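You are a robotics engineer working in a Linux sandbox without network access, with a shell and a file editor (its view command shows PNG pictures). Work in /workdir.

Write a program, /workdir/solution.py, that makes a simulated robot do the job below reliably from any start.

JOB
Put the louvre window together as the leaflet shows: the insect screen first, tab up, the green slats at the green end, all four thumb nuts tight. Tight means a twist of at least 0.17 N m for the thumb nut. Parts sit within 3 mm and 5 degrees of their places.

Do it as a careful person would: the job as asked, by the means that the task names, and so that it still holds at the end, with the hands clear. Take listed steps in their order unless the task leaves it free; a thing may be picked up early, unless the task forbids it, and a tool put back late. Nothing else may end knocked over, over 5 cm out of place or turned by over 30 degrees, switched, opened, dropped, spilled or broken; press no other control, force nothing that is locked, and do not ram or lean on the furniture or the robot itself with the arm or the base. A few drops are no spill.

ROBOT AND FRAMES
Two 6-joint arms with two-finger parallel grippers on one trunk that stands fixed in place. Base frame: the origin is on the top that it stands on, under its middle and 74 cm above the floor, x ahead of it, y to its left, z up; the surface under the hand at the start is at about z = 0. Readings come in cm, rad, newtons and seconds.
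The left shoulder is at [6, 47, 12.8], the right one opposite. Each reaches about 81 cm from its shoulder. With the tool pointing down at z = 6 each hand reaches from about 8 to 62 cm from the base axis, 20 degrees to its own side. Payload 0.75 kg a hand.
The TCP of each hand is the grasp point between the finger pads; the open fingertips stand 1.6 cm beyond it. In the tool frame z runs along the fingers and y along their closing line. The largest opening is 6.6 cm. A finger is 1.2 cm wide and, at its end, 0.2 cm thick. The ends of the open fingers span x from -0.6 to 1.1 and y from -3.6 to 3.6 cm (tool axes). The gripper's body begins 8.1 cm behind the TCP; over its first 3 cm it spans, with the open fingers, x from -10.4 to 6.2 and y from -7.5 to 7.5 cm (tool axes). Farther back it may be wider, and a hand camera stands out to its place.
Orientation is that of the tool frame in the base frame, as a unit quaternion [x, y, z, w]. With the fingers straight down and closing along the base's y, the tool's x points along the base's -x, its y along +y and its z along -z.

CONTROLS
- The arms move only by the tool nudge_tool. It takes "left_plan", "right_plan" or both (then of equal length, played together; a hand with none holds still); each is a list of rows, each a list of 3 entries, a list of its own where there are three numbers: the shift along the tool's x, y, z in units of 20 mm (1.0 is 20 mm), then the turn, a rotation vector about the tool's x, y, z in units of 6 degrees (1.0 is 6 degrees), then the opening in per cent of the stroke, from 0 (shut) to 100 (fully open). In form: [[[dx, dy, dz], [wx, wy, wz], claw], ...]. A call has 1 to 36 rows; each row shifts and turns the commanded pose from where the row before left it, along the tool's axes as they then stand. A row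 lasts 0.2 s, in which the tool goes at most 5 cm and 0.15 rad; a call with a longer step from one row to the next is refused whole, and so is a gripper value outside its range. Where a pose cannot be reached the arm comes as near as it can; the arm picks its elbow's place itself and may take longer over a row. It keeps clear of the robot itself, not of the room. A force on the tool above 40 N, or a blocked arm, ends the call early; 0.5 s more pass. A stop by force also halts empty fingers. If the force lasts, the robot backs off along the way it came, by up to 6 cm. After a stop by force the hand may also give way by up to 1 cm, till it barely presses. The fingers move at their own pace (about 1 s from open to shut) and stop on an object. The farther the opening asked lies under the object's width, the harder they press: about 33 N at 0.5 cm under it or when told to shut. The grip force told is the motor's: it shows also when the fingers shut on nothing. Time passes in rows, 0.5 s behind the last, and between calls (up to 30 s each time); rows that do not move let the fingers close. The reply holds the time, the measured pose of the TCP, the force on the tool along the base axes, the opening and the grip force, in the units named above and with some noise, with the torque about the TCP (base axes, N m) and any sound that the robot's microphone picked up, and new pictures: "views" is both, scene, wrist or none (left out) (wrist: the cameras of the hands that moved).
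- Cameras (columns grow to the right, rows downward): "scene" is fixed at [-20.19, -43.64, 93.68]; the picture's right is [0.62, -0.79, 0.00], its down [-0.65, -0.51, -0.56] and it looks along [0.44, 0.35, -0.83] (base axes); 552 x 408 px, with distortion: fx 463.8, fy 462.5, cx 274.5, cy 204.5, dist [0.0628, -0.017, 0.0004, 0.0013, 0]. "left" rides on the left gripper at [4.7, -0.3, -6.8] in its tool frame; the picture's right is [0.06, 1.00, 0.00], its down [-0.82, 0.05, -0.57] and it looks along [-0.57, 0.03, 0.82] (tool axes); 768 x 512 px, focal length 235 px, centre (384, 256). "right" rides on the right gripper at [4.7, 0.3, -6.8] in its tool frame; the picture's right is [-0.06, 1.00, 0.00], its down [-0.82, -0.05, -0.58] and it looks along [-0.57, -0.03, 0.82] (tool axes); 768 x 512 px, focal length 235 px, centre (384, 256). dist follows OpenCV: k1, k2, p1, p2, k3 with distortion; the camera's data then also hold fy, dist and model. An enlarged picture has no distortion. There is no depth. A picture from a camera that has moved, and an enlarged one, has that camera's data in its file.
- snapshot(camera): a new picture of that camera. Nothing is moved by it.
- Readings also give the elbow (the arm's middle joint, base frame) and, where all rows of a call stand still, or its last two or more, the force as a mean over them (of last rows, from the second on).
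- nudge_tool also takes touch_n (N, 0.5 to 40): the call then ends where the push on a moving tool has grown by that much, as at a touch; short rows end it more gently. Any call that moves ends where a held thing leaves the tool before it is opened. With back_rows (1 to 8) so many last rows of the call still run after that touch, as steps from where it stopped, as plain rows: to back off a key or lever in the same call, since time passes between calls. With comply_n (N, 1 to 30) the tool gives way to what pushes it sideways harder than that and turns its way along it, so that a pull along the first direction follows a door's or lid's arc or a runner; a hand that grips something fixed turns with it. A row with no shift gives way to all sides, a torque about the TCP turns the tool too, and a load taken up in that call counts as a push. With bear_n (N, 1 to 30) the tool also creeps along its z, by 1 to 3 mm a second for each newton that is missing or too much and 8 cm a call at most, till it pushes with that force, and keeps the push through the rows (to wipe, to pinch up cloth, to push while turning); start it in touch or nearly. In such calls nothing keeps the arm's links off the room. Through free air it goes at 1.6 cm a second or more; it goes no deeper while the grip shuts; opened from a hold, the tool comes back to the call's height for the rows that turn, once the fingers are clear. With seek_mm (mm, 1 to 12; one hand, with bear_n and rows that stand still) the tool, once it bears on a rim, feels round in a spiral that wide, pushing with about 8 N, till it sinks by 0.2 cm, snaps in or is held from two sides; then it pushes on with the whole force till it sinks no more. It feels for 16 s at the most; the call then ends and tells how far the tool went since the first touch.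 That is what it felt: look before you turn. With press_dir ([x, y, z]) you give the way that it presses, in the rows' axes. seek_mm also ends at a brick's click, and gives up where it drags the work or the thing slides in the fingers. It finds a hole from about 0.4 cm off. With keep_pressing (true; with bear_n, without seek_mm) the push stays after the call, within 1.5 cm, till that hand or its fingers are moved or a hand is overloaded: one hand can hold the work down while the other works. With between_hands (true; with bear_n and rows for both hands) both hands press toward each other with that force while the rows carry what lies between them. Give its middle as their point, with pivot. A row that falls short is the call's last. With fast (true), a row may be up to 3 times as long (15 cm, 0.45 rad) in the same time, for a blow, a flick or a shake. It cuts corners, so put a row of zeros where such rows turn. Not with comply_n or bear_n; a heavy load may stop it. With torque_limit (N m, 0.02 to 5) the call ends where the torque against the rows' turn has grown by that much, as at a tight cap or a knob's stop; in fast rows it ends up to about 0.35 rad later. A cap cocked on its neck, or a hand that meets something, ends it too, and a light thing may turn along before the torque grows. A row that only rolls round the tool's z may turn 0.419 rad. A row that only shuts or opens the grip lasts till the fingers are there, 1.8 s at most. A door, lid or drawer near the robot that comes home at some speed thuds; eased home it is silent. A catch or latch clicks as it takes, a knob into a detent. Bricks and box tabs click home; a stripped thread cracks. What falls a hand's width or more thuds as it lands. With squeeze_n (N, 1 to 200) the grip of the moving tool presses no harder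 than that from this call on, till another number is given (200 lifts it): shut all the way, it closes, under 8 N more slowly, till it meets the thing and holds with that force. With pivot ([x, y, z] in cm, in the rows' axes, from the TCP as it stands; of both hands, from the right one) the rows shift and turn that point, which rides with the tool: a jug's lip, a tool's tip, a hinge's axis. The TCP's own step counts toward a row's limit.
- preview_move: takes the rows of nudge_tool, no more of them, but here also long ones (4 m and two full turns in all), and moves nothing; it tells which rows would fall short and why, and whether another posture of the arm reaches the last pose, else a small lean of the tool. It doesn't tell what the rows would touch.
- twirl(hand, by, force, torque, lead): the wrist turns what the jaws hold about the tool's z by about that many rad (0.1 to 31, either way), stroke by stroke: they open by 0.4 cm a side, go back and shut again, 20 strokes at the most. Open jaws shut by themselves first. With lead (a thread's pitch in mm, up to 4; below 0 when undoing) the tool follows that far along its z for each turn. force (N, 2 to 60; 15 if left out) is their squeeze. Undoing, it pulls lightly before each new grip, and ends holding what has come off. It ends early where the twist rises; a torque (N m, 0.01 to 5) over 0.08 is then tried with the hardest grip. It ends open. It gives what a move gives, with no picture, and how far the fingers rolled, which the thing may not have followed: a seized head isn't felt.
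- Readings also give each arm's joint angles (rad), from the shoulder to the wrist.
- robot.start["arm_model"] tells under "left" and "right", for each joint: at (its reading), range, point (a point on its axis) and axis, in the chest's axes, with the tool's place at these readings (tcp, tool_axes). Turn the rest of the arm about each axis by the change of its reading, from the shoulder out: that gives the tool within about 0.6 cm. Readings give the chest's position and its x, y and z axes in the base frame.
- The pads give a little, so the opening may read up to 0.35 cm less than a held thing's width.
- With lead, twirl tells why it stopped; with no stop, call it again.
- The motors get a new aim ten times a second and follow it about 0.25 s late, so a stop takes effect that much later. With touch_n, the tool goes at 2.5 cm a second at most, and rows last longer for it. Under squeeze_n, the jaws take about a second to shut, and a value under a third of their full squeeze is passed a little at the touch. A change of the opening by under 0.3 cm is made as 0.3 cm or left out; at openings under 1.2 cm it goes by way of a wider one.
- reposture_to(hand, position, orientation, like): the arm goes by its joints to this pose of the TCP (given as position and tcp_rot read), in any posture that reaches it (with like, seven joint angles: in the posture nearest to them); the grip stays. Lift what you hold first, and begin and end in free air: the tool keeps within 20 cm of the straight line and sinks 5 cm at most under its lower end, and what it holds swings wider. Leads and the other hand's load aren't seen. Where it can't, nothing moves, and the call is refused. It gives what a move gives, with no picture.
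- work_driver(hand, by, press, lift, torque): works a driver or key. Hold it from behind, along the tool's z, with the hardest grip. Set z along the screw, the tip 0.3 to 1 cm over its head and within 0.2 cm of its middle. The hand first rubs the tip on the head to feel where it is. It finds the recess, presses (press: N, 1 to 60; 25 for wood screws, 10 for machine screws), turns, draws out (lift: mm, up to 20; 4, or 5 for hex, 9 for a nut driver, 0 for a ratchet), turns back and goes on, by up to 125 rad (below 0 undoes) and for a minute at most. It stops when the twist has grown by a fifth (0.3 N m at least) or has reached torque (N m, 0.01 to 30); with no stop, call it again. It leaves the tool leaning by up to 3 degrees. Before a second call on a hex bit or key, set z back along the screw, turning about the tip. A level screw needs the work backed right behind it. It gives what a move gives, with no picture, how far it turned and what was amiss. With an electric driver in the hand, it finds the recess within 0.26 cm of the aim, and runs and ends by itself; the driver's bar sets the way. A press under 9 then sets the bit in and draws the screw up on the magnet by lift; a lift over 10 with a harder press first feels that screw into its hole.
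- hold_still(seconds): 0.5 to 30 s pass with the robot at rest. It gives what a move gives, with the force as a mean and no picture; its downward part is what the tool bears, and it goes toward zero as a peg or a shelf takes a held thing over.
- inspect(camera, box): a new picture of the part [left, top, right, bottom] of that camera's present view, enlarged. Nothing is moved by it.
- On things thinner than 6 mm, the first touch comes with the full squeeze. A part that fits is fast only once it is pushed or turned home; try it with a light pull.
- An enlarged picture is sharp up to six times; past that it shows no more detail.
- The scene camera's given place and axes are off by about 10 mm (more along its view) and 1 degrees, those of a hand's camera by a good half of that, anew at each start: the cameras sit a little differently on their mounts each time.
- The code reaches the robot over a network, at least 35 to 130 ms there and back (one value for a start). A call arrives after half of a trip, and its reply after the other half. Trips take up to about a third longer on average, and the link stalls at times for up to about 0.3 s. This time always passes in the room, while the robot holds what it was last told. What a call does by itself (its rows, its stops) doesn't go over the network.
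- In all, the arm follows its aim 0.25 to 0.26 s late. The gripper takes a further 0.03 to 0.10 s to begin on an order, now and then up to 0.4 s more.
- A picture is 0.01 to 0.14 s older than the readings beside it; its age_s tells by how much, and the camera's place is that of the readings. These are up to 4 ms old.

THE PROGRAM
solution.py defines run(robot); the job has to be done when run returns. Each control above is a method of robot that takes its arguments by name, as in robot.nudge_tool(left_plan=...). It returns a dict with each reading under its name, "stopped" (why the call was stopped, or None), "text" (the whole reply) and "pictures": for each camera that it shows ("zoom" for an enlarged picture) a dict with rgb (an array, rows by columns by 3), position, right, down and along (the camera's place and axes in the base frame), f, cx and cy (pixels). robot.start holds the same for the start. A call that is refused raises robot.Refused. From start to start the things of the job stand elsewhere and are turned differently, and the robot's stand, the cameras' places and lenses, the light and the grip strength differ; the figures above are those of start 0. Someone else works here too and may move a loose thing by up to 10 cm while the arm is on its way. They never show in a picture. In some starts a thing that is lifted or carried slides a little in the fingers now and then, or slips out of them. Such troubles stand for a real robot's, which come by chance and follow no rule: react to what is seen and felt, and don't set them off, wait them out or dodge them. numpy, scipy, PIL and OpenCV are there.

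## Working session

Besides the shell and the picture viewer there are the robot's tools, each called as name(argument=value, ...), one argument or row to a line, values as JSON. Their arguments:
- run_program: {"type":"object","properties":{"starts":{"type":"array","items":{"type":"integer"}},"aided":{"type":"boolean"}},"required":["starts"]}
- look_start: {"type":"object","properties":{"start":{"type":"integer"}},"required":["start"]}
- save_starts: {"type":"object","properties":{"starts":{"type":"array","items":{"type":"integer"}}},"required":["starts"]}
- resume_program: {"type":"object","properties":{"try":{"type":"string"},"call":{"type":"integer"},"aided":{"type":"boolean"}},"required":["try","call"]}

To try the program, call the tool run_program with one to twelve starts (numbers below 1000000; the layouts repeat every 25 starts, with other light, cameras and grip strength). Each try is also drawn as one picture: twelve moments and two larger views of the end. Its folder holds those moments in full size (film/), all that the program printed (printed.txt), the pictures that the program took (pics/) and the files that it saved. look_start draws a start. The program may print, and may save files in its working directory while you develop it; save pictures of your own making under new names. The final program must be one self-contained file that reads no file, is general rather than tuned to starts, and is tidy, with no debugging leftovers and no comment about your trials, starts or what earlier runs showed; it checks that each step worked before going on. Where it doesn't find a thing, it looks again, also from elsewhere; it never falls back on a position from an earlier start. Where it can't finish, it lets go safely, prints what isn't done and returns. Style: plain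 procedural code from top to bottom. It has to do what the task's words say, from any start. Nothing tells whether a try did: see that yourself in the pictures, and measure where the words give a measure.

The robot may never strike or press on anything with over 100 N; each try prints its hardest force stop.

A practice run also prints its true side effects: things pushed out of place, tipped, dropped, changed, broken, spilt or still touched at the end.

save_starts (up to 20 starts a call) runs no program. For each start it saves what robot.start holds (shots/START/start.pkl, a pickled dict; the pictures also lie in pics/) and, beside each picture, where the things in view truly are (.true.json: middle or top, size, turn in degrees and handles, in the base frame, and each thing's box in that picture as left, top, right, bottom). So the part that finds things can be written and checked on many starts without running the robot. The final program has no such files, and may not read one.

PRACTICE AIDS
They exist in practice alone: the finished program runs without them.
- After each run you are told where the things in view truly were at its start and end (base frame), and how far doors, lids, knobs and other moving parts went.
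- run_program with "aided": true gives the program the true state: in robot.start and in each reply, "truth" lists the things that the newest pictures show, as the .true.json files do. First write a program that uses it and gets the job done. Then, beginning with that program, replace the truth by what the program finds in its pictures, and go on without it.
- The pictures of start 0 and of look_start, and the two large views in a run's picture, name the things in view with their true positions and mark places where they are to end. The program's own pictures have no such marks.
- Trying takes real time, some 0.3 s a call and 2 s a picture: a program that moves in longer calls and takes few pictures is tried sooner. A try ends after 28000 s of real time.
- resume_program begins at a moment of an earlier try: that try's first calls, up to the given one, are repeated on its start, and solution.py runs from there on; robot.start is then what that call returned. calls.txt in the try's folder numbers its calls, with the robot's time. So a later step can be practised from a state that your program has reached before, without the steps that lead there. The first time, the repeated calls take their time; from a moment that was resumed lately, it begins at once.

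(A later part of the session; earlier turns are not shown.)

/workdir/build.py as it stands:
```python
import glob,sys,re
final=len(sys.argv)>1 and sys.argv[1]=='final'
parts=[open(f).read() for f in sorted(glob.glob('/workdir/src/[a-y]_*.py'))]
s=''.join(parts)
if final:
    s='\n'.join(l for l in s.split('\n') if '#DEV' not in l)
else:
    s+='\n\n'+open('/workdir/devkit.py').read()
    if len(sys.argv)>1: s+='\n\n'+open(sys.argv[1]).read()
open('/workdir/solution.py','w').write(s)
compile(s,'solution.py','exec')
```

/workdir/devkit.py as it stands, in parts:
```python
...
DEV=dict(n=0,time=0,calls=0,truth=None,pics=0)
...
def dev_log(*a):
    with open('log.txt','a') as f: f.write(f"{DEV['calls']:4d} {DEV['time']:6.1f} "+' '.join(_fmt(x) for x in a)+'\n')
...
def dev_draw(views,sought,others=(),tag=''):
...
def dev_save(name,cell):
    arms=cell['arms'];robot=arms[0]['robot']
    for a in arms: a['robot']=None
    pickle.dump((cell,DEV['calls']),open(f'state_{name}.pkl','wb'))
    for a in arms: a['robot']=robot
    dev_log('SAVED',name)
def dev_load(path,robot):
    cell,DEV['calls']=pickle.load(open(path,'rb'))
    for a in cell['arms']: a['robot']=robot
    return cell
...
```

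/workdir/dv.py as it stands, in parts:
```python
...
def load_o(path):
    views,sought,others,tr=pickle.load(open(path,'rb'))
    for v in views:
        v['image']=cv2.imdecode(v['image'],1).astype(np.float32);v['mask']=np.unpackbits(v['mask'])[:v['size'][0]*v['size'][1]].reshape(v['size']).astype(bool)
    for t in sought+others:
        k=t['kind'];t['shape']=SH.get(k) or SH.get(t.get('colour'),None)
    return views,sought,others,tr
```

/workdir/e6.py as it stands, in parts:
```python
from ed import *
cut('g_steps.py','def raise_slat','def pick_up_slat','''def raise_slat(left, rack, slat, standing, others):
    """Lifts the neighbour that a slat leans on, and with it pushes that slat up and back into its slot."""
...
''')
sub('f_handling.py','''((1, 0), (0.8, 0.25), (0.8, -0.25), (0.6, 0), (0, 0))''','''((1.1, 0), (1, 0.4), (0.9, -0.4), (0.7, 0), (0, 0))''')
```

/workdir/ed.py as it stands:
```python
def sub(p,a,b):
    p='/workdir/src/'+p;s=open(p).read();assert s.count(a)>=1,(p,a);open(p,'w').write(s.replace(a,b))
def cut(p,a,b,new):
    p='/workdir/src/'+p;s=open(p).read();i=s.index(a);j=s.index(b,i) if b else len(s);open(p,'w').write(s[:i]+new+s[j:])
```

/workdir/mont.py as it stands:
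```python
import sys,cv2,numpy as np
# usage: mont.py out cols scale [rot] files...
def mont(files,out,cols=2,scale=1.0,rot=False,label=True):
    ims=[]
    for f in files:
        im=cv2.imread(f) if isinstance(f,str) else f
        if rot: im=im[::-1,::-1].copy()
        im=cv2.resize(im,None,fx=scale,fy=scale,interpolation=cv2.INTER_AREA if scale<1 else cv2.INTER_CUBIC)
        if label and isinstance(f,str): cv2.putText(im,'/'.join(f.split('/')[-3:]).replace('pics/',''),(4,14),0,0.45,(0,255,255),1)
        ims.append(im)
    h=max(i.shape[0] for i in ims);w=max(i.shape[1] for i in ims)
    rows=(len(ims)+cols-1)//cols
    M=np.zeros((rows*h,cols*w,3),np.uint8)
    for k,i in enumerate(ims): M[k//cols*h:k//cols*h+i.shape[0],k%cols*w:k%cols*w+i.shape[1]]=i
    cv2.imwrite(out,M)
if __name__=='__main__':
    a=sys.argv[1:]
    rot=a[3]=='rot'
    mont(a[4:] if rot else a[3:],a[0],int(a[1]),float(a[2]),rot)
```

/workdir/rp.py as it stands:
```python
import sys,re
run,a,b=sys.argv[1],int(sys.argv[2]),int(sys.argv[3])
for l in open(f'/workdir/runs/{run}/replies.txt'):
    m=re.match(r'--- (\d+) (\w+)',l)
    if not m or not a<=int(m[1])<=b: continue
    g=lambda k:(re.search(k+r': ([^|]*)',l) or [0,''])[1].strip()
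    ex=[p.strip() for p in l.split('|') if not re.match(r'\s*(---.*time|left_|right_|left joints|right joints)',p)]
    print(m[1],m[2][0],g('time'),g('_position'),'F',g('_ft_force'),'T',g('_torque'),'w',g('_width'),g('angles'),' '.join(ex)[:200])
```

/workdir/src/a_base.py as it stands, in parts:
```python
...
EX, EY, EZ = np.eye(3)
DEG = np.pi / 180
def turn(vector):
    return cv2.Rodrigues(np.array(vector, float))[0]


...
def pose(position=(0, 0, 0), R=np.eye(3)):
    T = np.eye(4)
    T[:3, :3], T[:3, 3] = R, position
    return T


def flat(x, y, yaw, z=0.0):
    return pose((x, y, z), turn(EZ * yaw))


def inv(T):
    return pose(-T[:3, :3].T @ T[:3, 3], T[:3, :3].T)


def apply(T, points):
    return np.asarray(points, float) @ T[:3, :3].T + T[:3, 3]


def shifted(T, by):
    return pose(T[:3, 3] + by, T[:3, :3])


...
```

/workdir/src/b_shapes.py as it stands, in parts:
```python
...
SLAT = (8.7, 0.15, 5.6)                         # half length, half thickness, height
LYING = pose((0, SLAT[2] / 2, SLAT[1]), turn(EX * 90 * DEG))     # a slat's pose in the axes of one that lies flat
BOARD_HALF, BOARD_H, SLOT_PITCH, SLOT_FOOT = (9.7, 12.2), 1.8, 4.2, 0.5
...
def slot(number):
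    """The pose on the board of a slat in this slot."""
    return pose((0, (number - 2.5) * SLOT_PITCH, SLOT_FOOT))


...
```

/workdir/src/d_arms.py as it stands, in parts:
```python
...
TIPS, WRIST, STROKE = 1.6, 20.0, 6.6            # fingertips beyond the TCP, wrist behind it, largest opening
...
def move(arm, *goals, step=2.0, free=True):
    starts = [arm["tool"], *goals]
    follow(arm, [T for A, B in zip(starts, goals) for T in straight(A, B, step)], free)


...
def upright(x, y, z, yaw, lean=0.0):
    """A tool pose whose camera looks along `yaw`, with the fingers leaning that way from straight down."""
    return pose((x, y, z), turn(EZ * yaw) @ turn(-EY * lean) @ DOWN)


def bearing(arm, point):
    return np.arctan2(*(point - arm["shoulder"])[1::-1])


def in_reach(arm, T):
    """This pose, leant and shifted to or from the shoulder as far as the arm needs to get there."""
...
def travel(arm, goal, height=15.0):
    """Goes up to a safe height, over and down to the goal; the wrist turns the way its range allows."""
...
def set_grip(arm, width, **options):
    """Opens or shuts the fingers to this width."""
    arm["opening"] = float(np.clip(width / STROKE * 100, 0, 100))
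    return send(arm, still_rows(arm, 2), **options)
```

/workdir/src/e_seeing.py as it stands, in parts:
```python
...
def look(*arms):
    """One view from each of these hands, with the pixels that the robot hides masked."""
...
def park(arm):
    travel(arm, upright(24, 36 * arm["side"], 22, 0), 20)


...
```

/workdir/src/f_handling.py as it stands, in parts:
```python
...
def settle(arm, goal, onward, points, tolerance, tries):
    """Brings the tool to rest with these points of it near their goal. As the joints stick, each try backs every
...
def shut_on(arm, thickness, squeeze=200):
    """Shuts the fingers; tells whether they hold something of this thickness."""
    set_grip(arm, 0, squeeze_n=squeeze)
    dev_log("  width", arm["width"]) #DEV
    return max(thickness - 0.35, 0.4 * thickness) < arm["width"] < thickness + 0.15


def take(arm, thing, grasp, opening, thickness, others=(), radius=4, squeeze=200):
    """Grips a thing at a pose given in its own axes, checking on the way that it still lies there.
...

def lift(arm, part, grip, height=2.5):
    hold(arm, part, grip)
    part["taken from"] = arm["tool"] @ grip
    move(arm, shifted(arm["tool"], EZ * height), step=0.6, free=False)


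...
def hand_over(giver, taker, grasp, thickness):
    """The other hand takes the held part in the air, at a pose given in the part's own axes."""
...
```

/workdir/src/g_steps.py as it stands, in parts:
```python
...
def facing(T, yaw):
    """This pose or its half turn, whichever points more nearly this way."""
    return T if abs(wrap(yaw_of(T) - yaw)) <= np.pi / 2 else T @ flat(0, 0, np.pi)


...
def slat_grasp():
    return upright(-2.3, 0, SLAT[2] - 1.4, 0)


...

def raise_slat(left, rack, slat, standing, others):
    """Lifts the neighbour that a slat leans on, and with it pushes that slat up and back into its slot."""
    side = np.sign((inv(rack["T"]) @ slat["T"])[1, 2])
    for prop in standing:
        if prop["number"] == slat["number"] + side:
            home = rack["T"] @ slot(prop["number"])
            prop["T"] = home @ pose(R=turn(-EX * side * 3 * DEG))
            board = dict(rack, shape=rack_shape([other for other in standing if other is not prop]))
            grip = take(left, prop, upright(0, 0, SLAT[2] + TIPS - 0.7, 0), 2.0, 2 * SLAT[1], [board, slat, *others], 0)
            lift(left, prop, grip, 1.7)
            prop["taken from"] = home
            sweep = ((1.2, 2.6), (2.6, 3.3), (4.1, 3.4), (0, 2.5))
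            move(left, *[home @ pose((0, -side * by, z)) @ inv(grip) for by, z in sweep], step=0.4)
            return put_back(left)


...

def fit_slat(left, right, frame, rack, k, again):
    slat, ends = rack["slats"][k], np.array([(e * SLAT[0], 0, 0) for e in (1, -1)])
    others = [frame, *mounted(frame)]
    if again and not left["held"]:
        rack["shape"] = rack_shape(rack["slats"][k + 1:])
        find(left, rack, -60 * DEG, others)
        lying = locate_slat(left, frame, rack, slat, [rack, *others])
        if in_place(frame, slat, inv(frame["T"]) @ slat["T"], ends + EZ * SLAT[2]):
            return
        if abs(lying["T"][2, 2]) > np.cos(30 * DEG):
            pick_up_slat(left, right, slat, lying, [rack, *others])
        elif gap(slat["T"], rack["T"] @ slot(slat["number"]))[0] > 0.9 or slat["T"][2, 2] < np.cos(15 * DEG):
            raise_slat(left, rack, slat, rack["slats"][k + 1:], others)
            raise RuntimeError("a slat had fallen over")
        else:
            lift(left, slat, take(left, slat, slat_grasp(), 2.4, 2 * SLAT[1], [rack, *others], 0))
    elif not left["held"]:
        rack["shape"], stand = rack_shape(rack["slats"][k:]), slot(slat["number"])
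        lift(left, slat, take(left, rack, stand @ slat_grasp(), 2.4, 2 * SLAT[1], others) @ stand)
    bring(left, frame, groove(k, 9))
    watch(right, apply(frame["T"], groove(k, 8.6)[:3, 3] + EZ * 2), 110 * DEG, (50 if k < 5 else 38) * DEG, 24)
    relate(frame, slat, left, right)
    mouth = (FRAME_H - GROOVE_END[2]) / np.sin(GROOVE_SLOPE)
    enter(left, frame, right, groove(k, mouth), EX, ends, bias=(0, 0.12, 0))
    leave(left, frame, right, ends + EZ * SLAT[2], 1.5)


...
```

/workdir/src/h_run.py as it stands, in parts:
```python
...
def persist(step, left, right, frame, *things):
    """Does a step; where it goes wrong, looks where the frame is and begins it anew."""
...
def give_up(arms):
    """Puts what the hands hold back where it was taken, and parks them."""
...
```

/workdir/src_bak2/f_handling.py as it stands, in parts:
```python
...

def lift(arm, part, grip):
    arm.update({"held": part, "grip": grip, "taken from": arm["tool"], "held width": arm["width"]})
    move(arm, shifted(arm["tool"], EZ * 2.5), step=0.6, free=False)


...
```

```bash
cd /workdir && cat > xdrop.py <<'EOF'
_lift=lift
DROPPED=set();RNG=np.random.default_rng(SEED)
def lift(arm,part,grip,height=2.5):
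    _lift(arm,part,grip,height)
    if id(part) in DROPPED or height<2 or part['kind'] not in KINDS: return
    DROPPED.add(id(part));DEV.setdefault('keep',[]).append(part)
    h=RNG.uniform(0.5,7);side=RNG.normal(size=3)*(0.25,0.25,0)*(1+h/4)
    T=in_reach(arm,shifted(arm['tool'],EZ*h+side))@pose(R=turn(RNG.normal(size=3)*2*DEG))
    move(arm,T)
    arm['held']=None;w=arm['width']
    set_grip(arm,w+1.2);set_grip(arm,0)
    look(arm)
    ts=[t for t in DEV['truth'] if part['kind'] in t['name'] and 'board' not in t['name'] and 'rest' not in t['name'] and 'cover nut' not in t['name']]
    t=min(ts,key=lambda t:np.hypot(*(np.array(t['centre'][:2])-T[:2,3]))-10*(t['tilt']>8 and t['centre'][1]>9 and part['kind']=='slat')) if ts else None
    dev_log('NOTE DROP',part['kind'],part.get('number'),h+2.5,t and (t['centre'],t['yaw'],t['tilt'],t['foot_top_z']))
    raise RuntimeError('dropped')
def dev_summary():
    for l in open('log.txt').read().split('\n'):
        if ('STOP' in l and 'torque grew' not in l) or 'FAILED' in l or ('NOTE' in l and 'retry dropped' not in l and 'located' not in l): print(l[:4]+l[11:120])
EOF
cat > mk12.py <<'EOF'
import sys,re
run,seed=sys.argv[1],sys.argv[2]
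open('x12.py','w').write(f"SEED={seed};KINDS=('slat',)\n"+open('xdrop.py').read()+f'''
def run(robot):
    cell=dev_load('/workdir/runs/{run}/state_slat0.pkl',robot)
    (left,right),frame,rack=cell['arms'],cell['frame'],cell['rack']
    try:
        for k in range(6):
            dev_save(f"slat{{k}}", cell)
            persist(fit_slat, left, right, frame, rack, k)
    except RuntimeError as e: dev_log('FAILED',e); give_up(cell['arms'])
    dev_summary()
''')
EOF
python3 mk12.py 034_start8 1 && python3 build.py x12.py
```

```text
(no output)
```

resume_program(
  try="034_start8",
  call=95,
  aided=true,
)

```text
start 8: the program ran to its end; ended at 710 s after 253 calls; force stops 0; side effects: none; picture: runs/044_start8/film.png
truly, at the start (base frame, cm): louvre frame middle [36.0, -3.7, 4.4], turned -92.0 degrees; insect screen middle [35.5, -24.9, 1.0], turned -91.0 degrees; white slat middle [16.7, 22.2, 3.3], turned -97.0 degrees; white slat middle [25.0, 21.1, 3.3], turned -97.0 degrees; white slat middle [29.2, 20.6, 3.3], turned -97.0 degrees; white slat middle [37.5, 19.6, 3.3], turned -97.0 degrees; green slat middle [20.8, 21.6, 3.3], turned -97.0 degrees; green slat middle [33.3, 20.1, 3.3], turned -97.0 degrees; cover strip middle [35.0, -38.8, 1.6], turned -93.0 degrees; cover strip middle [34.7, -45.0, 1.6], turned -93.0 degrees; thumb nut middle [6.6, 22.7, 0.8], turned -9.0 degrees; thumb nut middle [19.8, 35.6, 0.8], turned -54.0 degrees; thumb nut middle [44.7, 27.6, 0.8], turned -111.0 degrees; thumb nut middle [50.2, 34.3, 0.8], turned 85.0 degrees; slat board middle [27.1, 20.9, 0.9], turned -97.0 degrees; leaflet middle [67.1, -12.3, 13.3], turned -105.0 degrees
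truly, at the end (base frame, cm): louvre frame middle [24.5, -6.4, 4.4], turned 179.0 degrees; insect screen middle [24.6, -6.6, 1.5], turned 179.0 degrees; white slat middle [16.6, 22.2, 3.3], turned -97.0 degrees; white slat middle [22.8, 21.2, 2.3], turned -97.0 degrees; white slat middle [29.2, 20.6, 3.3], turned -97.0 degrees; white slat middle [37.5, 19.6, 3.3], turned -97.0 degrees; green slat middle [22.2, 21.8, 2.0], turned -97.0 degrees; green slat middle [33.3, 20.1, 3.3], turned -97.0 degrees; cover strip middle [35.0, -38.8, 1.6], turned -93.0 degrees; cover strip middle [34.7, -45.0, 1.6], turned -93.0 degrees; thumb nut middle [6.6, 22.7, 0.8], turned -9.0 degrees; thumb nut middle [19.8, 35.6, 0.8], turned -54.0 degrees; thumb nut middle [44.7, 27.6, 0.8], turned -111.0 degrees; thumb nut middle [50.2, 34.3, 0.8], turned 85.0 degrees; corroded impeller middle [26.0, 48.0, 1.2], turned -70.0 degrees; strip rest middle [34.8, -41.9, 0.6], turned -93.0 degrees
 107 NOTE DROP slat 1 6.33 ((22.90 21.80 3.50) -97.00 52 (1.60 5.50))
 144 NOTE retry a slat had fallen over
 177 NOTE take again slat False (0.94 0.00)
 184 NOTE take again slat False (1.08 0.00)
 192 NOTE take again slat False (0.83 0.00)
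 199 NOTE take again slat False (0.90 0.00)
 200 NOTE retry the slat could not be gripped
 224 NOTE retry the slat is no longer where it was
 251 NOTE take again slat False (1.08 0.00)
 258 NOTE take again slat False (1.24 0.00)
 266 NOTE take again slat False (0.86 0.01)
 273 NOTE take again slat False (0.87 0.00)
 274 NOTE retry the slat could not be gripped
 313 NOTE take again slat False (0.45 0.01)
 322 NOTE take again slat True (0.42 0.00)
 331 NOTE take again slat True (0.36 0.01)
 340 NOTE take again slat True (0.41 0.00)
 341 NOTE retry the slat could not be gripped
 341 FAILED the slat could not be gripped
```

```bash
cd /workdir && grep -v "  locate" runs/044_start8/log.txt | awk '$1>=107 && $1<=180' | cut -c1-150; ls runs/044_start8/o | grep jpg | tr '\n' ' '
```

```text
 107  234.2 NOTE DROP slat 1 6.33 ((22.90 21.80 3.50) -97.00 52 (1.60 5.50))
 107  234.2 NOTE retry dropped
 117  252.7 spot frame 319.55 ((0.67 585 [24.95 -6.33] -90.70) (0.67 585 [24.99 -6.41] -90.78) (0.67 585 [24.99 -6.41] -90.80))
 122  263.9 spot rack 198.00 ((0.76 360 [27.45 20.84] -96.64) (0.75 360 [27.43 20.79] -96.67) (0.75 360 [27.43 20.77] -96.70))
 128  275.0 NOTE located slat (0.92 145) [23.25 21.62 3.41] [-31.05 -28.68 80.13]
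 128  275.0 left slat [7.90 35.02 27.23]
 131  284.4 spot slat 25.30 ((0.94 47 [25.36 21.08] -96.50))
 132  287.4   settle [0.08 0.02 0.09] [-1.66 1.34 1.93 1.12 -0.38 -8.32]
 134  289.0 spot slat 23.65 ((0.93 43 [25.36 21.08] -96.52))
 134  289.0 gripped slat [0.05 -0.04 0.12]
 135  290.5   width 0.21
 138  300.9   settle [0.01 0.10 0.03] [2.27 0.06 1.00 0.33 0.93 0.65]
 139  303.6   settle [0.01 0.08 0.03] [1.48 -1.28 2.63 0.15 -1.38 -0.02]
 141  309.7 put back [0.28 -0.22 1.08] (-3.60 3.40 26.50)
 144  314.1 NOTE retry a slat had fallen over
 154  331.8 spot frame 318.45 ((0.68 579 [24.93 -6.50] -90.71) (0.68 579 [24.99 -6.42] -90.81) (0.68 579 [24.99 -6.42] -90.79))
 159  342.6 spot rack 196.90 ((0.66 358 [27.38 20.80] -96.72) (0.66 358 [27.40 20.82] -96.69) (0.66 358 [27.40 20.87] -96.67))
 171  368.9 NOTE located slat (0.56 232) [22.11 22.31 4.56] [-3.78 -3.01 83.41]
 171  368.9 left slat [8.23 35.93 27.37]
 174  377.6 spot slat 51.15 ((0.51 80 [22.60 22.82] -96.49))
 175  380.7   settle [0.08 0.01 0.05] [-0.41 -0.52 2.41 -2.46 -1.81 -0.04]
 177  382.4 spot slat 33.55 ((0.56 49 [23.01 22.77] -96.52))
 177  382.4 NOTE take again slat False (0.94 0.00)
0098_1.jpg 0101_2.jpg 0117_3.jpg 0122_4.jpg 0128_5loc.jpg 0131_6.jpg 0134_7.jpg 0154_8.jpg 0159_9.jpg 0165_0loc.jpg 0171_1loc.jpg 0174_2.jpg 0177_3.jpg 0181_4.jpg 0184_5.jpg 0188_6.jpg 0192_7.jpg 0196_8.jpg 0199_9.jpg 0210_0.jpg 0215_1.jpg 0221_2loc.jpg 0224_3.jpg 0234_4.jpg 0239_5.jpg 0245_6loc.jpg 0248_7.jpg 0251_8.jpg 0255_9.jpg 0258_0.jpg 0262_1.jpg 0266_2.jpg 0270_3.jpg 0273_4.jpg 0284_5.jpg 0289_6.jpg 0295_7loc.jpg 0301_8loc.jpg 0307_9loc.jpg 0310_0.jpg 0313_1.jpg 0317_2.jpg 0320_3.jpg 0326_4.jpg 0329_5.jpg 0335_6.jpg 0338_7.jpg 
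```

```bash
cd /workdir && python3 - <<'EOF'
import cv2,numpy as np
from dv import *
ims=[]
for n in ('0128_5loc','0165_0loc'):
    im=cv2.imread(f'runs/044_start8/o/{n}.jpg')
    ims+=[cv2.resize(im[200:460,x:x+340],None,fx=1.6,fy=1.6) for x in (200,768+200)]
mont(ims,'v/a.png',2)
for n in ('0134_7','0159_9'):
    print([(t['centre'],t['tilt'],t['foot_top_z']) for t in load_o(f'runs/044_start8/o/{n}.pkl')[3] if 'slat' in t['name']])
EOF
python3 rp.py 044_start8 135 144 | cut -c1-120
```

```text
135 l 290.5 [25.6, 21.12, 6.81] F [-0.7, 0.1, 0.4] T [-0.02, 0.06, -0.04] w 0.21 [0.916, 0.059, 0.0, 2.061, 0.01, 1.065,
136 l 292.0 [25.71, 21.13, 8.42] F [0.4, 0.0, -4.1] T [-0.16, -0.03, -0.02] w 0.21 [0.916, 0.035, 0.0, 2.03, 0.003, 1.12
137 l 298.2 [25.4, 21.17, 9.23] F [-3.5, 2.3, -0.6] T [0.07, 0.01, 0.04] w 0.21 [0.944, -0.01, 0.0, 2.054, -0.033, 1.101
138 l 300.9 [25.23, 21.14, 8.4] F [1.5, -0.1, 10.0] T [0.24, 0.05, 0.03] w 0.21 [0.948, 0.002, 0.0, 2.07, -0.03, 1.075, 
139 l 303.6 [25.25, 21.16, 8.4] F [0.3, -0.2, 8.9] T [0.24, 0.09, -0.02] w 0.21 [0.948, 0.002, 0.0, 2.072, -0.031, 1.073
140 l 304.4 [25.25, 21.15, 8.41] F [-1.9, 1.2, 0.4] T [-0.08, -0.02, 0.01] w 0.21 [0.948, 0.002, 0.0, 2.072, -0.031, 1.0
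141 l 309.7 [25.59, 20.91, 7.91] F [-3.6, 3.4, 26.5] T [0.27, 0.43, 0.02] w 0.23 [0.941, 0.007, 0.0, 2.082, -0.028, 1.03
142 l 310.6 [25.5, 20.91, 7.92] F [-1.0, -0.6, -0.2] T [0.02, 0.02, 0.0] w 0.21 [0.941, 0.007, 0.0, 2.082, -0.024, 1.035
143 l 311.9 [25.53, 20.92, 7.93] F [0.3, -0.9, -0.1] T [0.0, 0.03, 0.01] w 1.7 [0.941, 0.007, 0.0, 2.082, -0.026, 1.035,
144 l 314.1 [25.7, 21.03, 13.96] F [-0.2, -0.1, -2.1] T [-0.08, -0.13, -0.05] w 1.7 [0.937, -0.079, 0.0, 1.963, -0.028, Traceback (most recent call last):
  File "<stdin>", line 2, in <module>
  File "/workdir/dv.py", line 36, in <module>
    SH=dict(frame=frame_shape(),screen=screen_shape(),green=slat_shape(GREEN),white=slat_shape(BRIGHT),strip=strip_shape(),nut=nut_shape())
                                                                                                                               ~~~~~~~~~^^
TypeError: nut_shape() missing 1 required positional argument: 'upside_down'
```

View /workdir/v/a.png

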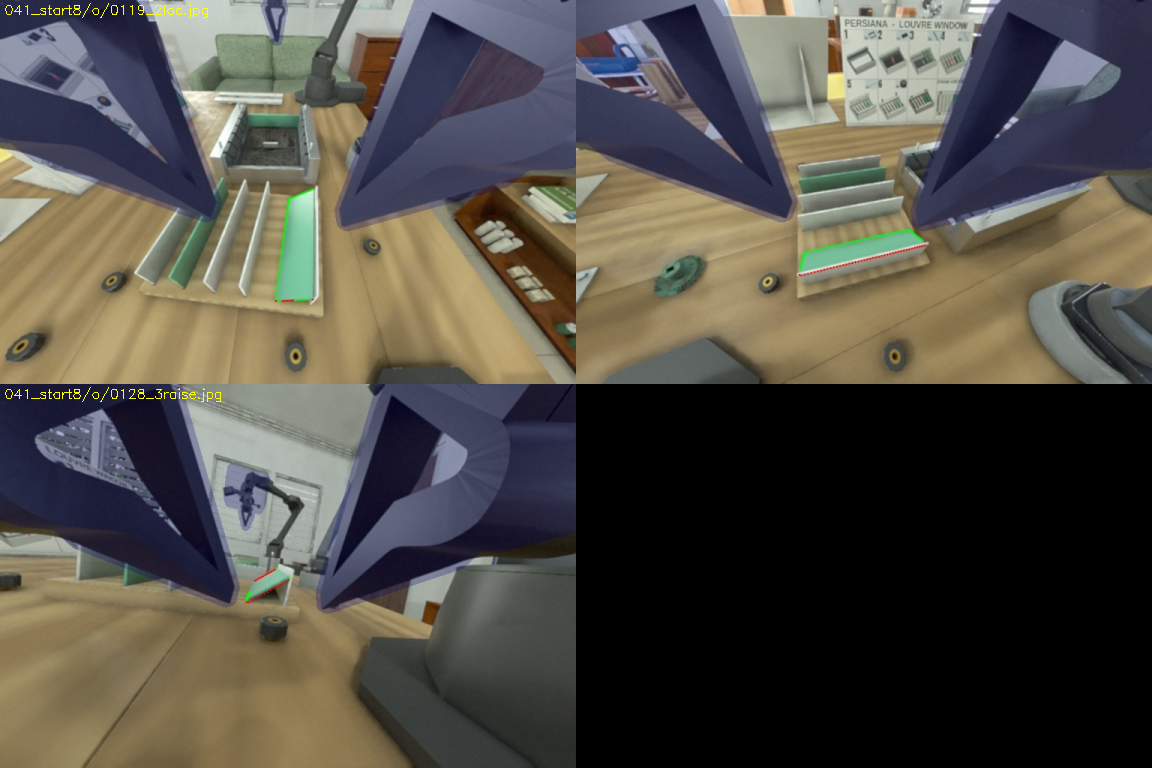

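```bash
cd /workdir && sed -i 's/nut=nut_shape())/nut=nut_shape(False))/' dv.py && python3 - <<'EOF'
from dv import *
ims=[]
for n in ('0128_5loc','0165_0loc'):
    im=cv2.imread(f'runs/044_start8/o/{n}.jpg')
    ims+=[cv2.resize(im[220:440,x:x+300],None,fx=1.5,fy=1.5) for x in (220,768+220)]
mont(ims,'v/a.png',2)
for n in ('0134_7','0159_9'):
    print([(t['centre'],t['tilt'],t['foot_top_z']) for t in load_o(f'runs/044_start8/o/{n}.pkl')[3] if 'slat' in t['name']])
EOF
```

```text
[([16.7, 22.2, 3.3], 0, [0.5, 6.1]), ([25.2, 21.1, 3.3], 5, [0.5, 6.1]), ([29.2, 20.6, 3.3], 0, [0.5, 6.1]), ([37.5, 19.6, 3.3], 0, [0.5, 6.1]), ([22.9, 21.8, 3.5], 52, [1.6, 5.5]), ([33.3, 20.1, 3.3], 0, [0.5, 6.1]), ([27.1, 20.9, 0.9], 0, [0.0, 1.8])]
[([16.6, 22.2, 3.3], 0, [0.5, 6.1]), ([22.8, 21.2, 2.3], 90, [2.1, 2.4]), ([29.2, 20.6, 3.3], 0, [0.5, 6.1]), ([37.5, 19.6, 3.3], 0, [0.5, 6.1]), ([22.2, 21.8, 2.0], 90, [1.8, 2.1]), ([33.3, 20.1, 3.3], 0, [0.5, 6.1]), ([27.1, 20.9, 0.9], 0, [0.0, 1.8])]
```

View /workdir/v/a.png

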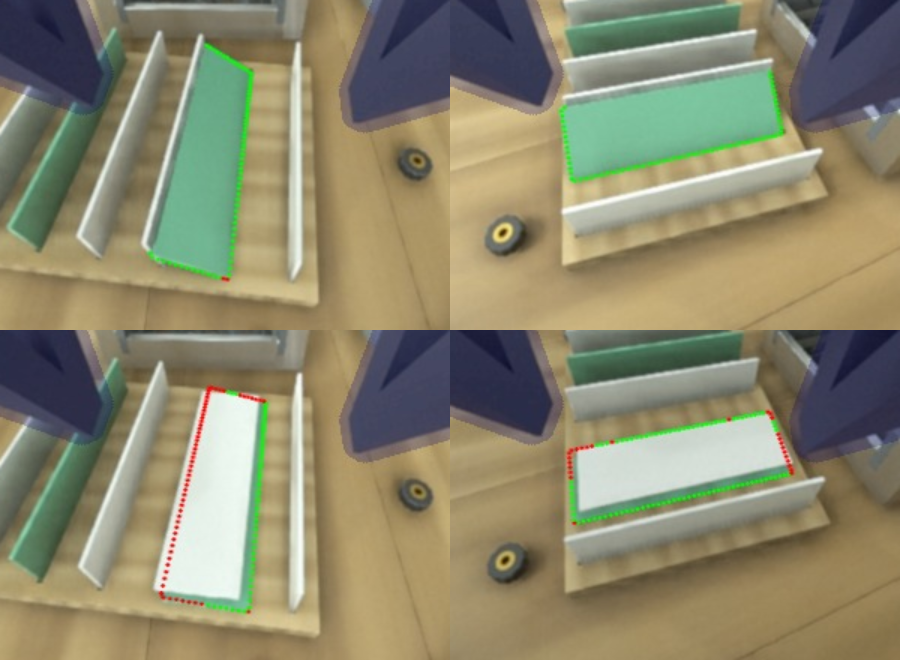

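```bash
cd /workdir && cat > e7.py <<'EOF'
from ed import *
cut('g_steps.py','def raise_slat','def fit_slat','''def take_leaning_slat(left, slat, neighbour):
    """Squeezes a slat upright against the neighbour that it leans on, and takes it where it then stands higher."""
    along, foot = (inv(neighbour) @ slat["T"])[:2, 3]

    def tool(across, z):
        return neighbour @ upright(along, np.sign(foot) * across, z - SLOT_FOOT + TIPS, 0)

    widths = np.linspace(min(abs(foot) + 1.5, STROKE), 1.4, 9)
    left["opening"] = widths[0] / STROKE * 100
    travel(left, tool(widths[0] / 2 - 0.7, 8))
    settle(left, tool(widths[0] / 2 - 0.7, BOARD_H), -EZ, np.zeros((1, 3)), (0.3, 0.15, 0.1), 3)
    for width in widths[1:]:
        left["opening"] = width / STROKE * 100
        move(left, tool(width / 2 - 0.7, BOARD_H + 0.05), step=0.2, free=False)
        dev_log("  squeeze", left["width"], (left["tool"] - tool(width / 2 - 0.7, BOARD_H))[:3, 3], DEV["reply"]["left_ft_force"], DEV["reply"]["left_gripper_force"]) #DEV
    dev_draw(look(left), [], [], "sq") #DEV
    move(left, tool(0.1, SLOT_FOOT + SLAT[2] + 0.25), tool(0.35, SLOT_FOOT + SLAT[2] + 0.25), step=0.5)
    if not shut_on(left, 2 * SLAT[1]):
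        raise RuntimeError("a leaning slat could not be gripped")
    lift(left, slat, inv(tool(0, left["tool"][2, 3] - TIPS)) @ neighbour @ pose((along, 0, BOARD_H - SLOT_FOOT)))


def change_grip(left, right, slat, shown):
    """The right hand holds the slat by its end and stands it up, while the left one takes it anew by its faces."""
    meeting = flat(28, 12, -90 * DEG, 24) @ pose(R=turn(-EY * 30 * DEG))
    travel(left, meeting @ shown @ inv(left["grip"]))
    hand_over(left, right, upright(SLAT[0] - 0.6, 0, SLAT[2] / 2, np.pi, 90 * DEG), 2 * SLAT[1])
    move(right, meeting @ pose(-EZ * SLAT[2] / 2) @ inv(right["grip"]))
    hand_over(right, left, slat_grasp(), 2 * SLAT[1])
    park(right)


def recover_slat(left, right, rack, slat, lying, standing, others):
    """Gets a slat into the left hand, whether it stands, leans on one of those that stand, or lies."""
    top = apply(slat["T"], EZ * SLAT[2])
    props = [T for T in (rack["T"] @ slot(other["number"]) for other in standing) if abs(apply(inv(T), top)[1]) < 1.2]
    if props and top[2] > BOARD_H + 1.2 and slat["T"][2, 3] < BOARD_H + 1:
        take_leaning_slat(left, slat, props[0])
        change_grip(left, right, slat, pose(-EZ * SLAT[2] / 2))
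    elif slat["T"][2, 2] > np.cos(40 * DEG):
        lift(left, slat, take(left, slat, slat_grasp(), 2.4, 2 * SLAT[1], others, 0))
    else:
        lying["T"] = facing(lying["T"], bearing(left, top))
        lift(left, slat, take(left, lying, upright(0, 0, TIPS - 0.05, 0), STROKE, SLAT[2], others, 0, 12) @ LYING)
        change_grip(left, right, slat, LYING)


''')
cut('g_steps.py','''        if abs(lying["T"][2, 2]) >''','''    elif not left["held"]:''','''        recover_slat(left, right, rack, slat, lying, rack["slats"][k + 1:], [rack, *others])
''')
sub('f_handling.py','''def lift(arm, part, grip, height=2.5):''','''def lift(arm, part, grip):''')
sub('f_handling.py','''shifted(arm["tool"], EZ * height), step=0.6''','''shifted(arm["tool"], EZ * 2.5), step=0.6''')
EOF
python3 e7.py; sed -i 's/def lift(arm,part,grip,height=2.5):/def lift(arm,part,grip):/; s/_lift(arm,part,grip,height)/_lift(arm,part,grip)/; s/ or height<2//' xdrop.py; python3 mk12.py 034_start8 1 && python3 build.py x12.py
```

```text
(no output)
```

resume_program(
  try="034_start8",
  call=95,
  aided=true,
)

```text
start 8: the program ran to its end; ended at 815 s after 290 calls; force stops 5, the hardest at 50 N; side effects: none; picture: runs/045_start8/film.png
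truly, at the start (base frame, cm): louvre frame middle [36.0, -3.7, 4.4], turned -92.0 degrees; insect screen middle [35.5, -24.9, 1.0], turned -91.0 degrees; white slat middle [16.7, 22.2, 3.3], turned -97.0 degrees; white slat middle [25.0, 21.1, 3.3], turned -97.0 degrees; white slat middle [29.2, 20.6, 3.3], turned -97.0 degrees; white slat middle [37.5, 19.6, 3.3], turned -97.0 degrees; green slat middle [20.8, 21.6, 3.3], turned -97.0 degrees; green slat middle [33.3, 20.1, 3.3], turned -97.0 degrees; cover strip middle [35.0, -38.8, 1.6], turned -93.0 degrees; cover strip middle [34.7, -45.0, 1.6], turned -93.0 degrees; thumb nut middle [6.6, 22.7, 0.8], turned -9.0 degrees; thumb nut middle [19.8, 35.6, 0.8], turned -54.0 degrees; thumb nut middle [44.7, 27.6, 0.8], turned -111.0 degrees; thumb nut middle [50.2, 34.3, 0.8], turned 85.0 degrees; slat board middle [27.1, 20.9, 0.9], turned -97.0 degrees; leaflet middle [67.1, -12.3, 13.3], turned -105.0 degrees
truly, at the end (base frame, cm): louvre frame middle [24.5, -6.4, 4.4], turned 179.0 degrees; insect screen middle [24.6, -6.6, 1.5], turned 179.0 degrees; white slat middle [13.2, 23.0, 1.2], turned -97.0 degrees; white slat middle [25.2, 21.1, 3.3], turned -97.0 degrees; white slat middle [29.2, 20.6, 3.3], turned -97.0 degrees; white slat middle [37.6, 19.6, 3.3], turned -97.0 degrees; green slat middle [24.3, -16.1, 4.8], turned -1.0 degrees; green slat middle [24.3, -12.2, 4.8], turned -1.0 degrees; cover strip middle [35.0, -38.8, 1.6], turned -93.0 degrees; cover strip middle [34.7, -45.0, 1.6], turned -93.0 degrees; thumb nut middle [6.6, 22.7, 0.8], turned -9.0 degrees; thumb nut middle [19.8, 35.6, 0.8], turned -54.0 degrees; thumb nut middle [44.7, 27.6, 0.8], turned -111.0 degrees; thumb nut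 middle [50.2, 34.3, 0.8], turned 85.0 degrees; strip rest middle [34.8, -41.9, 0.6], turned -93.0 degrees; corroded impeller middle [26.0, 48.0, 1.2], turned -70.0 degrees
 107 NOTE DROP slat 1 6.33 ((22.90 21.80 3.50) -97.00 52 (1.60 5.50))
 193 NOTE DROP slat 4 5.66 ((33.40 20.20 3.30) -97.00 0 (0.50 6.10))
 250 NOTE DROP slat 0 4.97 ((13.20 23.00 1.20) -97.00 112 (0.00 2.40))
 275 STOP left stopped in row 9 (left hand): the force on the tool passed its limit at 50 N (the readings are fro
 276 NOTE retry the left hand was stopped on its way
 300 STOP left stopped in row 11 (left hand): the force on the tool passed its limit at 44 N (the readings are fr
 301 NOTE retry the left hand was stopped on its way
 326 STOP left stopped in row 8 (left hand): the force on the tool passed its limit at 49 N (the readings are fro
 327 NOTE retry the left hand was stopped on its way
 352 STOP left stopped in row 8 (left hand): the force on the tool passed its limit at 50 N (the readings are fro
 353 NOTE retry the left hand was stopped on its way
 377 STOP left stopped in row 11 (left hand): the force on the tool passed its limit at 42 N (the readings are fr
 378 NOTE retry the left hand was stopped on its way
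 378 FAILED the left hand was stopped on its way
```

```bash
cd /workdir && d=$(ls -d runs/04[1-9]_* | tail -1); echo $d; grep -v "  locate" $d/log.txt | awk '$1>=125' | cut -c1-130 | head -30
```

```text
runs/045_start8
 128  274.7 NOTE located slat (0.93 145) [23.28 21.64 3.41] [-31.24 -28.77 80.15]
 128  274.7 left slat [7.97 35.16 27.35]
 131  286.2   settle [0.06 0.01 0.08] [-0.56 -4.45 2.27 -1.99 -0.47 3.17]
 133  288.3   squeeze 5.34 [-0.04 -0.08 0.06] (-4.10 4.10 5.20) 0.80
 134  289.5   squeeze 4.76 [-0.25 -0.10 0.06] (-7.90 5.30 5.10) 1.40
 135  290.9   squeeze 4.19 [-0.06 -0.08 0.07] (-4.50 2.80 3.80) 0.60
 136  292.2   squeeze 3.61 [-0.03 -0.07 0.07] (-4.30 4.10 3.70) 0.00
 137  293.4   squeeze 3.15 [-0.00 -0.14 0.09] (-3.40 3.10 2.40) 0.70
 138  294.6   squeeze 2.58 [-0.05 -0.13 0.06] (-3.20 2.80 1.80) 0.50
 139  295.9   squeeze 2.00 [-0.15 -0.10 0.07] (-3.60 2.80 2.40) 0.60
 140  297.3   squeeze 1.40 [-0.06 -0.04 0.07] (-2.60 2.10 2.40) 0.90
 143  302.5   width 0.21
 149  318.7   settle [0.15 0.04 0.17] [0.62 4.94 -3.03 -2.64 5.36 4.78]
 151  320.9   width 0.21
 158  331.7   settle [0.07 0.01 0.11] [0.21 2.50 0.64 -0.32 1.16 1.56]
 160  334.1   width 0.21
 170  358.8 relate slat ((0.63 532) (0.82 137)) off place [-0.31 0.33 8.55] [0.80 0.02 0.40] grip [-2.34 -0.01 4.26] [-0.12 0.45 -
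 171  361.8   settle [0.07 0.25 0.23] [-1.30 6.11 -2.42 -1.66 2.33 1.99]
 172  364.4   settle [0.15 0.26 0.22] [1.78 3.01 3.20 1.04 -1.52 2.45]
 173  367.0   settle [0.05 0.16 0.02] [-0.87 1.90 -3.91 -7.28 8.90 3.43]
 176  371.7 relate slat ((0.63 495) (0.80 134)) off place [-0.09 0.11 4.95] [-0.18 -0.03 0.12] grip [-2.35 0.02 4.44] [0.23 -0.10 
 176  371.7 entered slat [0.88 0.89] (-2.00 3.90 -0.40)
 181  379.5 relate slat ((0.65 628) (0.80 160)) off place [0.06 0.12 -0.02] [0.54 -0.05 0.02] grip [-2.28 0.67 10.76] [-0.39 0.06 
 181  379.5 left slat [0.06 0.07 0.03]
 181  379.5 SAVED slat1
 184  388.2 spot rack 108.90 ((0.73 206 [27.41 20.72] -96.56) (0.73 206 [27.42 20.75] -96.56) (0.65 155 [27.70 23.20] -96.57))
 185  391.4   settle [0.03 0.02 0.01] [1.93 -2.63 4.13 -3.09 -7.54 5.48]
 187  393.1 spot rack 53.90 ((0.69 98 [27.42 20.74] -96.61))
 187  393.1 gripped rack [-0.00 -0.02 -0.01]
 188  394.4   width 0.21
```

```bash
cd /workdir && ls && wc -l src/*.py && ls runs | tail -8
```

```text
__pycache__
build.py
dev0.py
devkit.py
dv.py
e1.py
e2.py
e3.py
e4.py
e5.py
e6.py
e7.py
ed.py
fing.pkl
geo0.py
geo1.py
kin.py
kin2.py
mk12.py
mont.py
pics
rp.py
runs
shots
solution.py
src
src_bak1
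src_bak2
st1.py
start0
t.py
t1.py
t2.py
t3.py
t_finger.py
t_finger2.py
t_finger3.py
t_off.py
t_search.py
t_shapes.py
tab.py
v
x1.py
x10.py
x11.py
x12.py
x2.py
x3.py
x4.py
x5.py
x6.py
x7.py
x8.py
x9.py
xdrop.py
   61 src/a_base.py
  174 src/b_shapes.py
  205 src/c_vision.py
  260 src/d_arms.py
  150 src/e_seeing.py
  300 src/f_handling.py
  386 src/g_steps.py
   88 src/h_run.py
 1624 total
038_start7
039_start7
040_start8
041_start8
042_start8
043_start8
044_start8
045_start8
```

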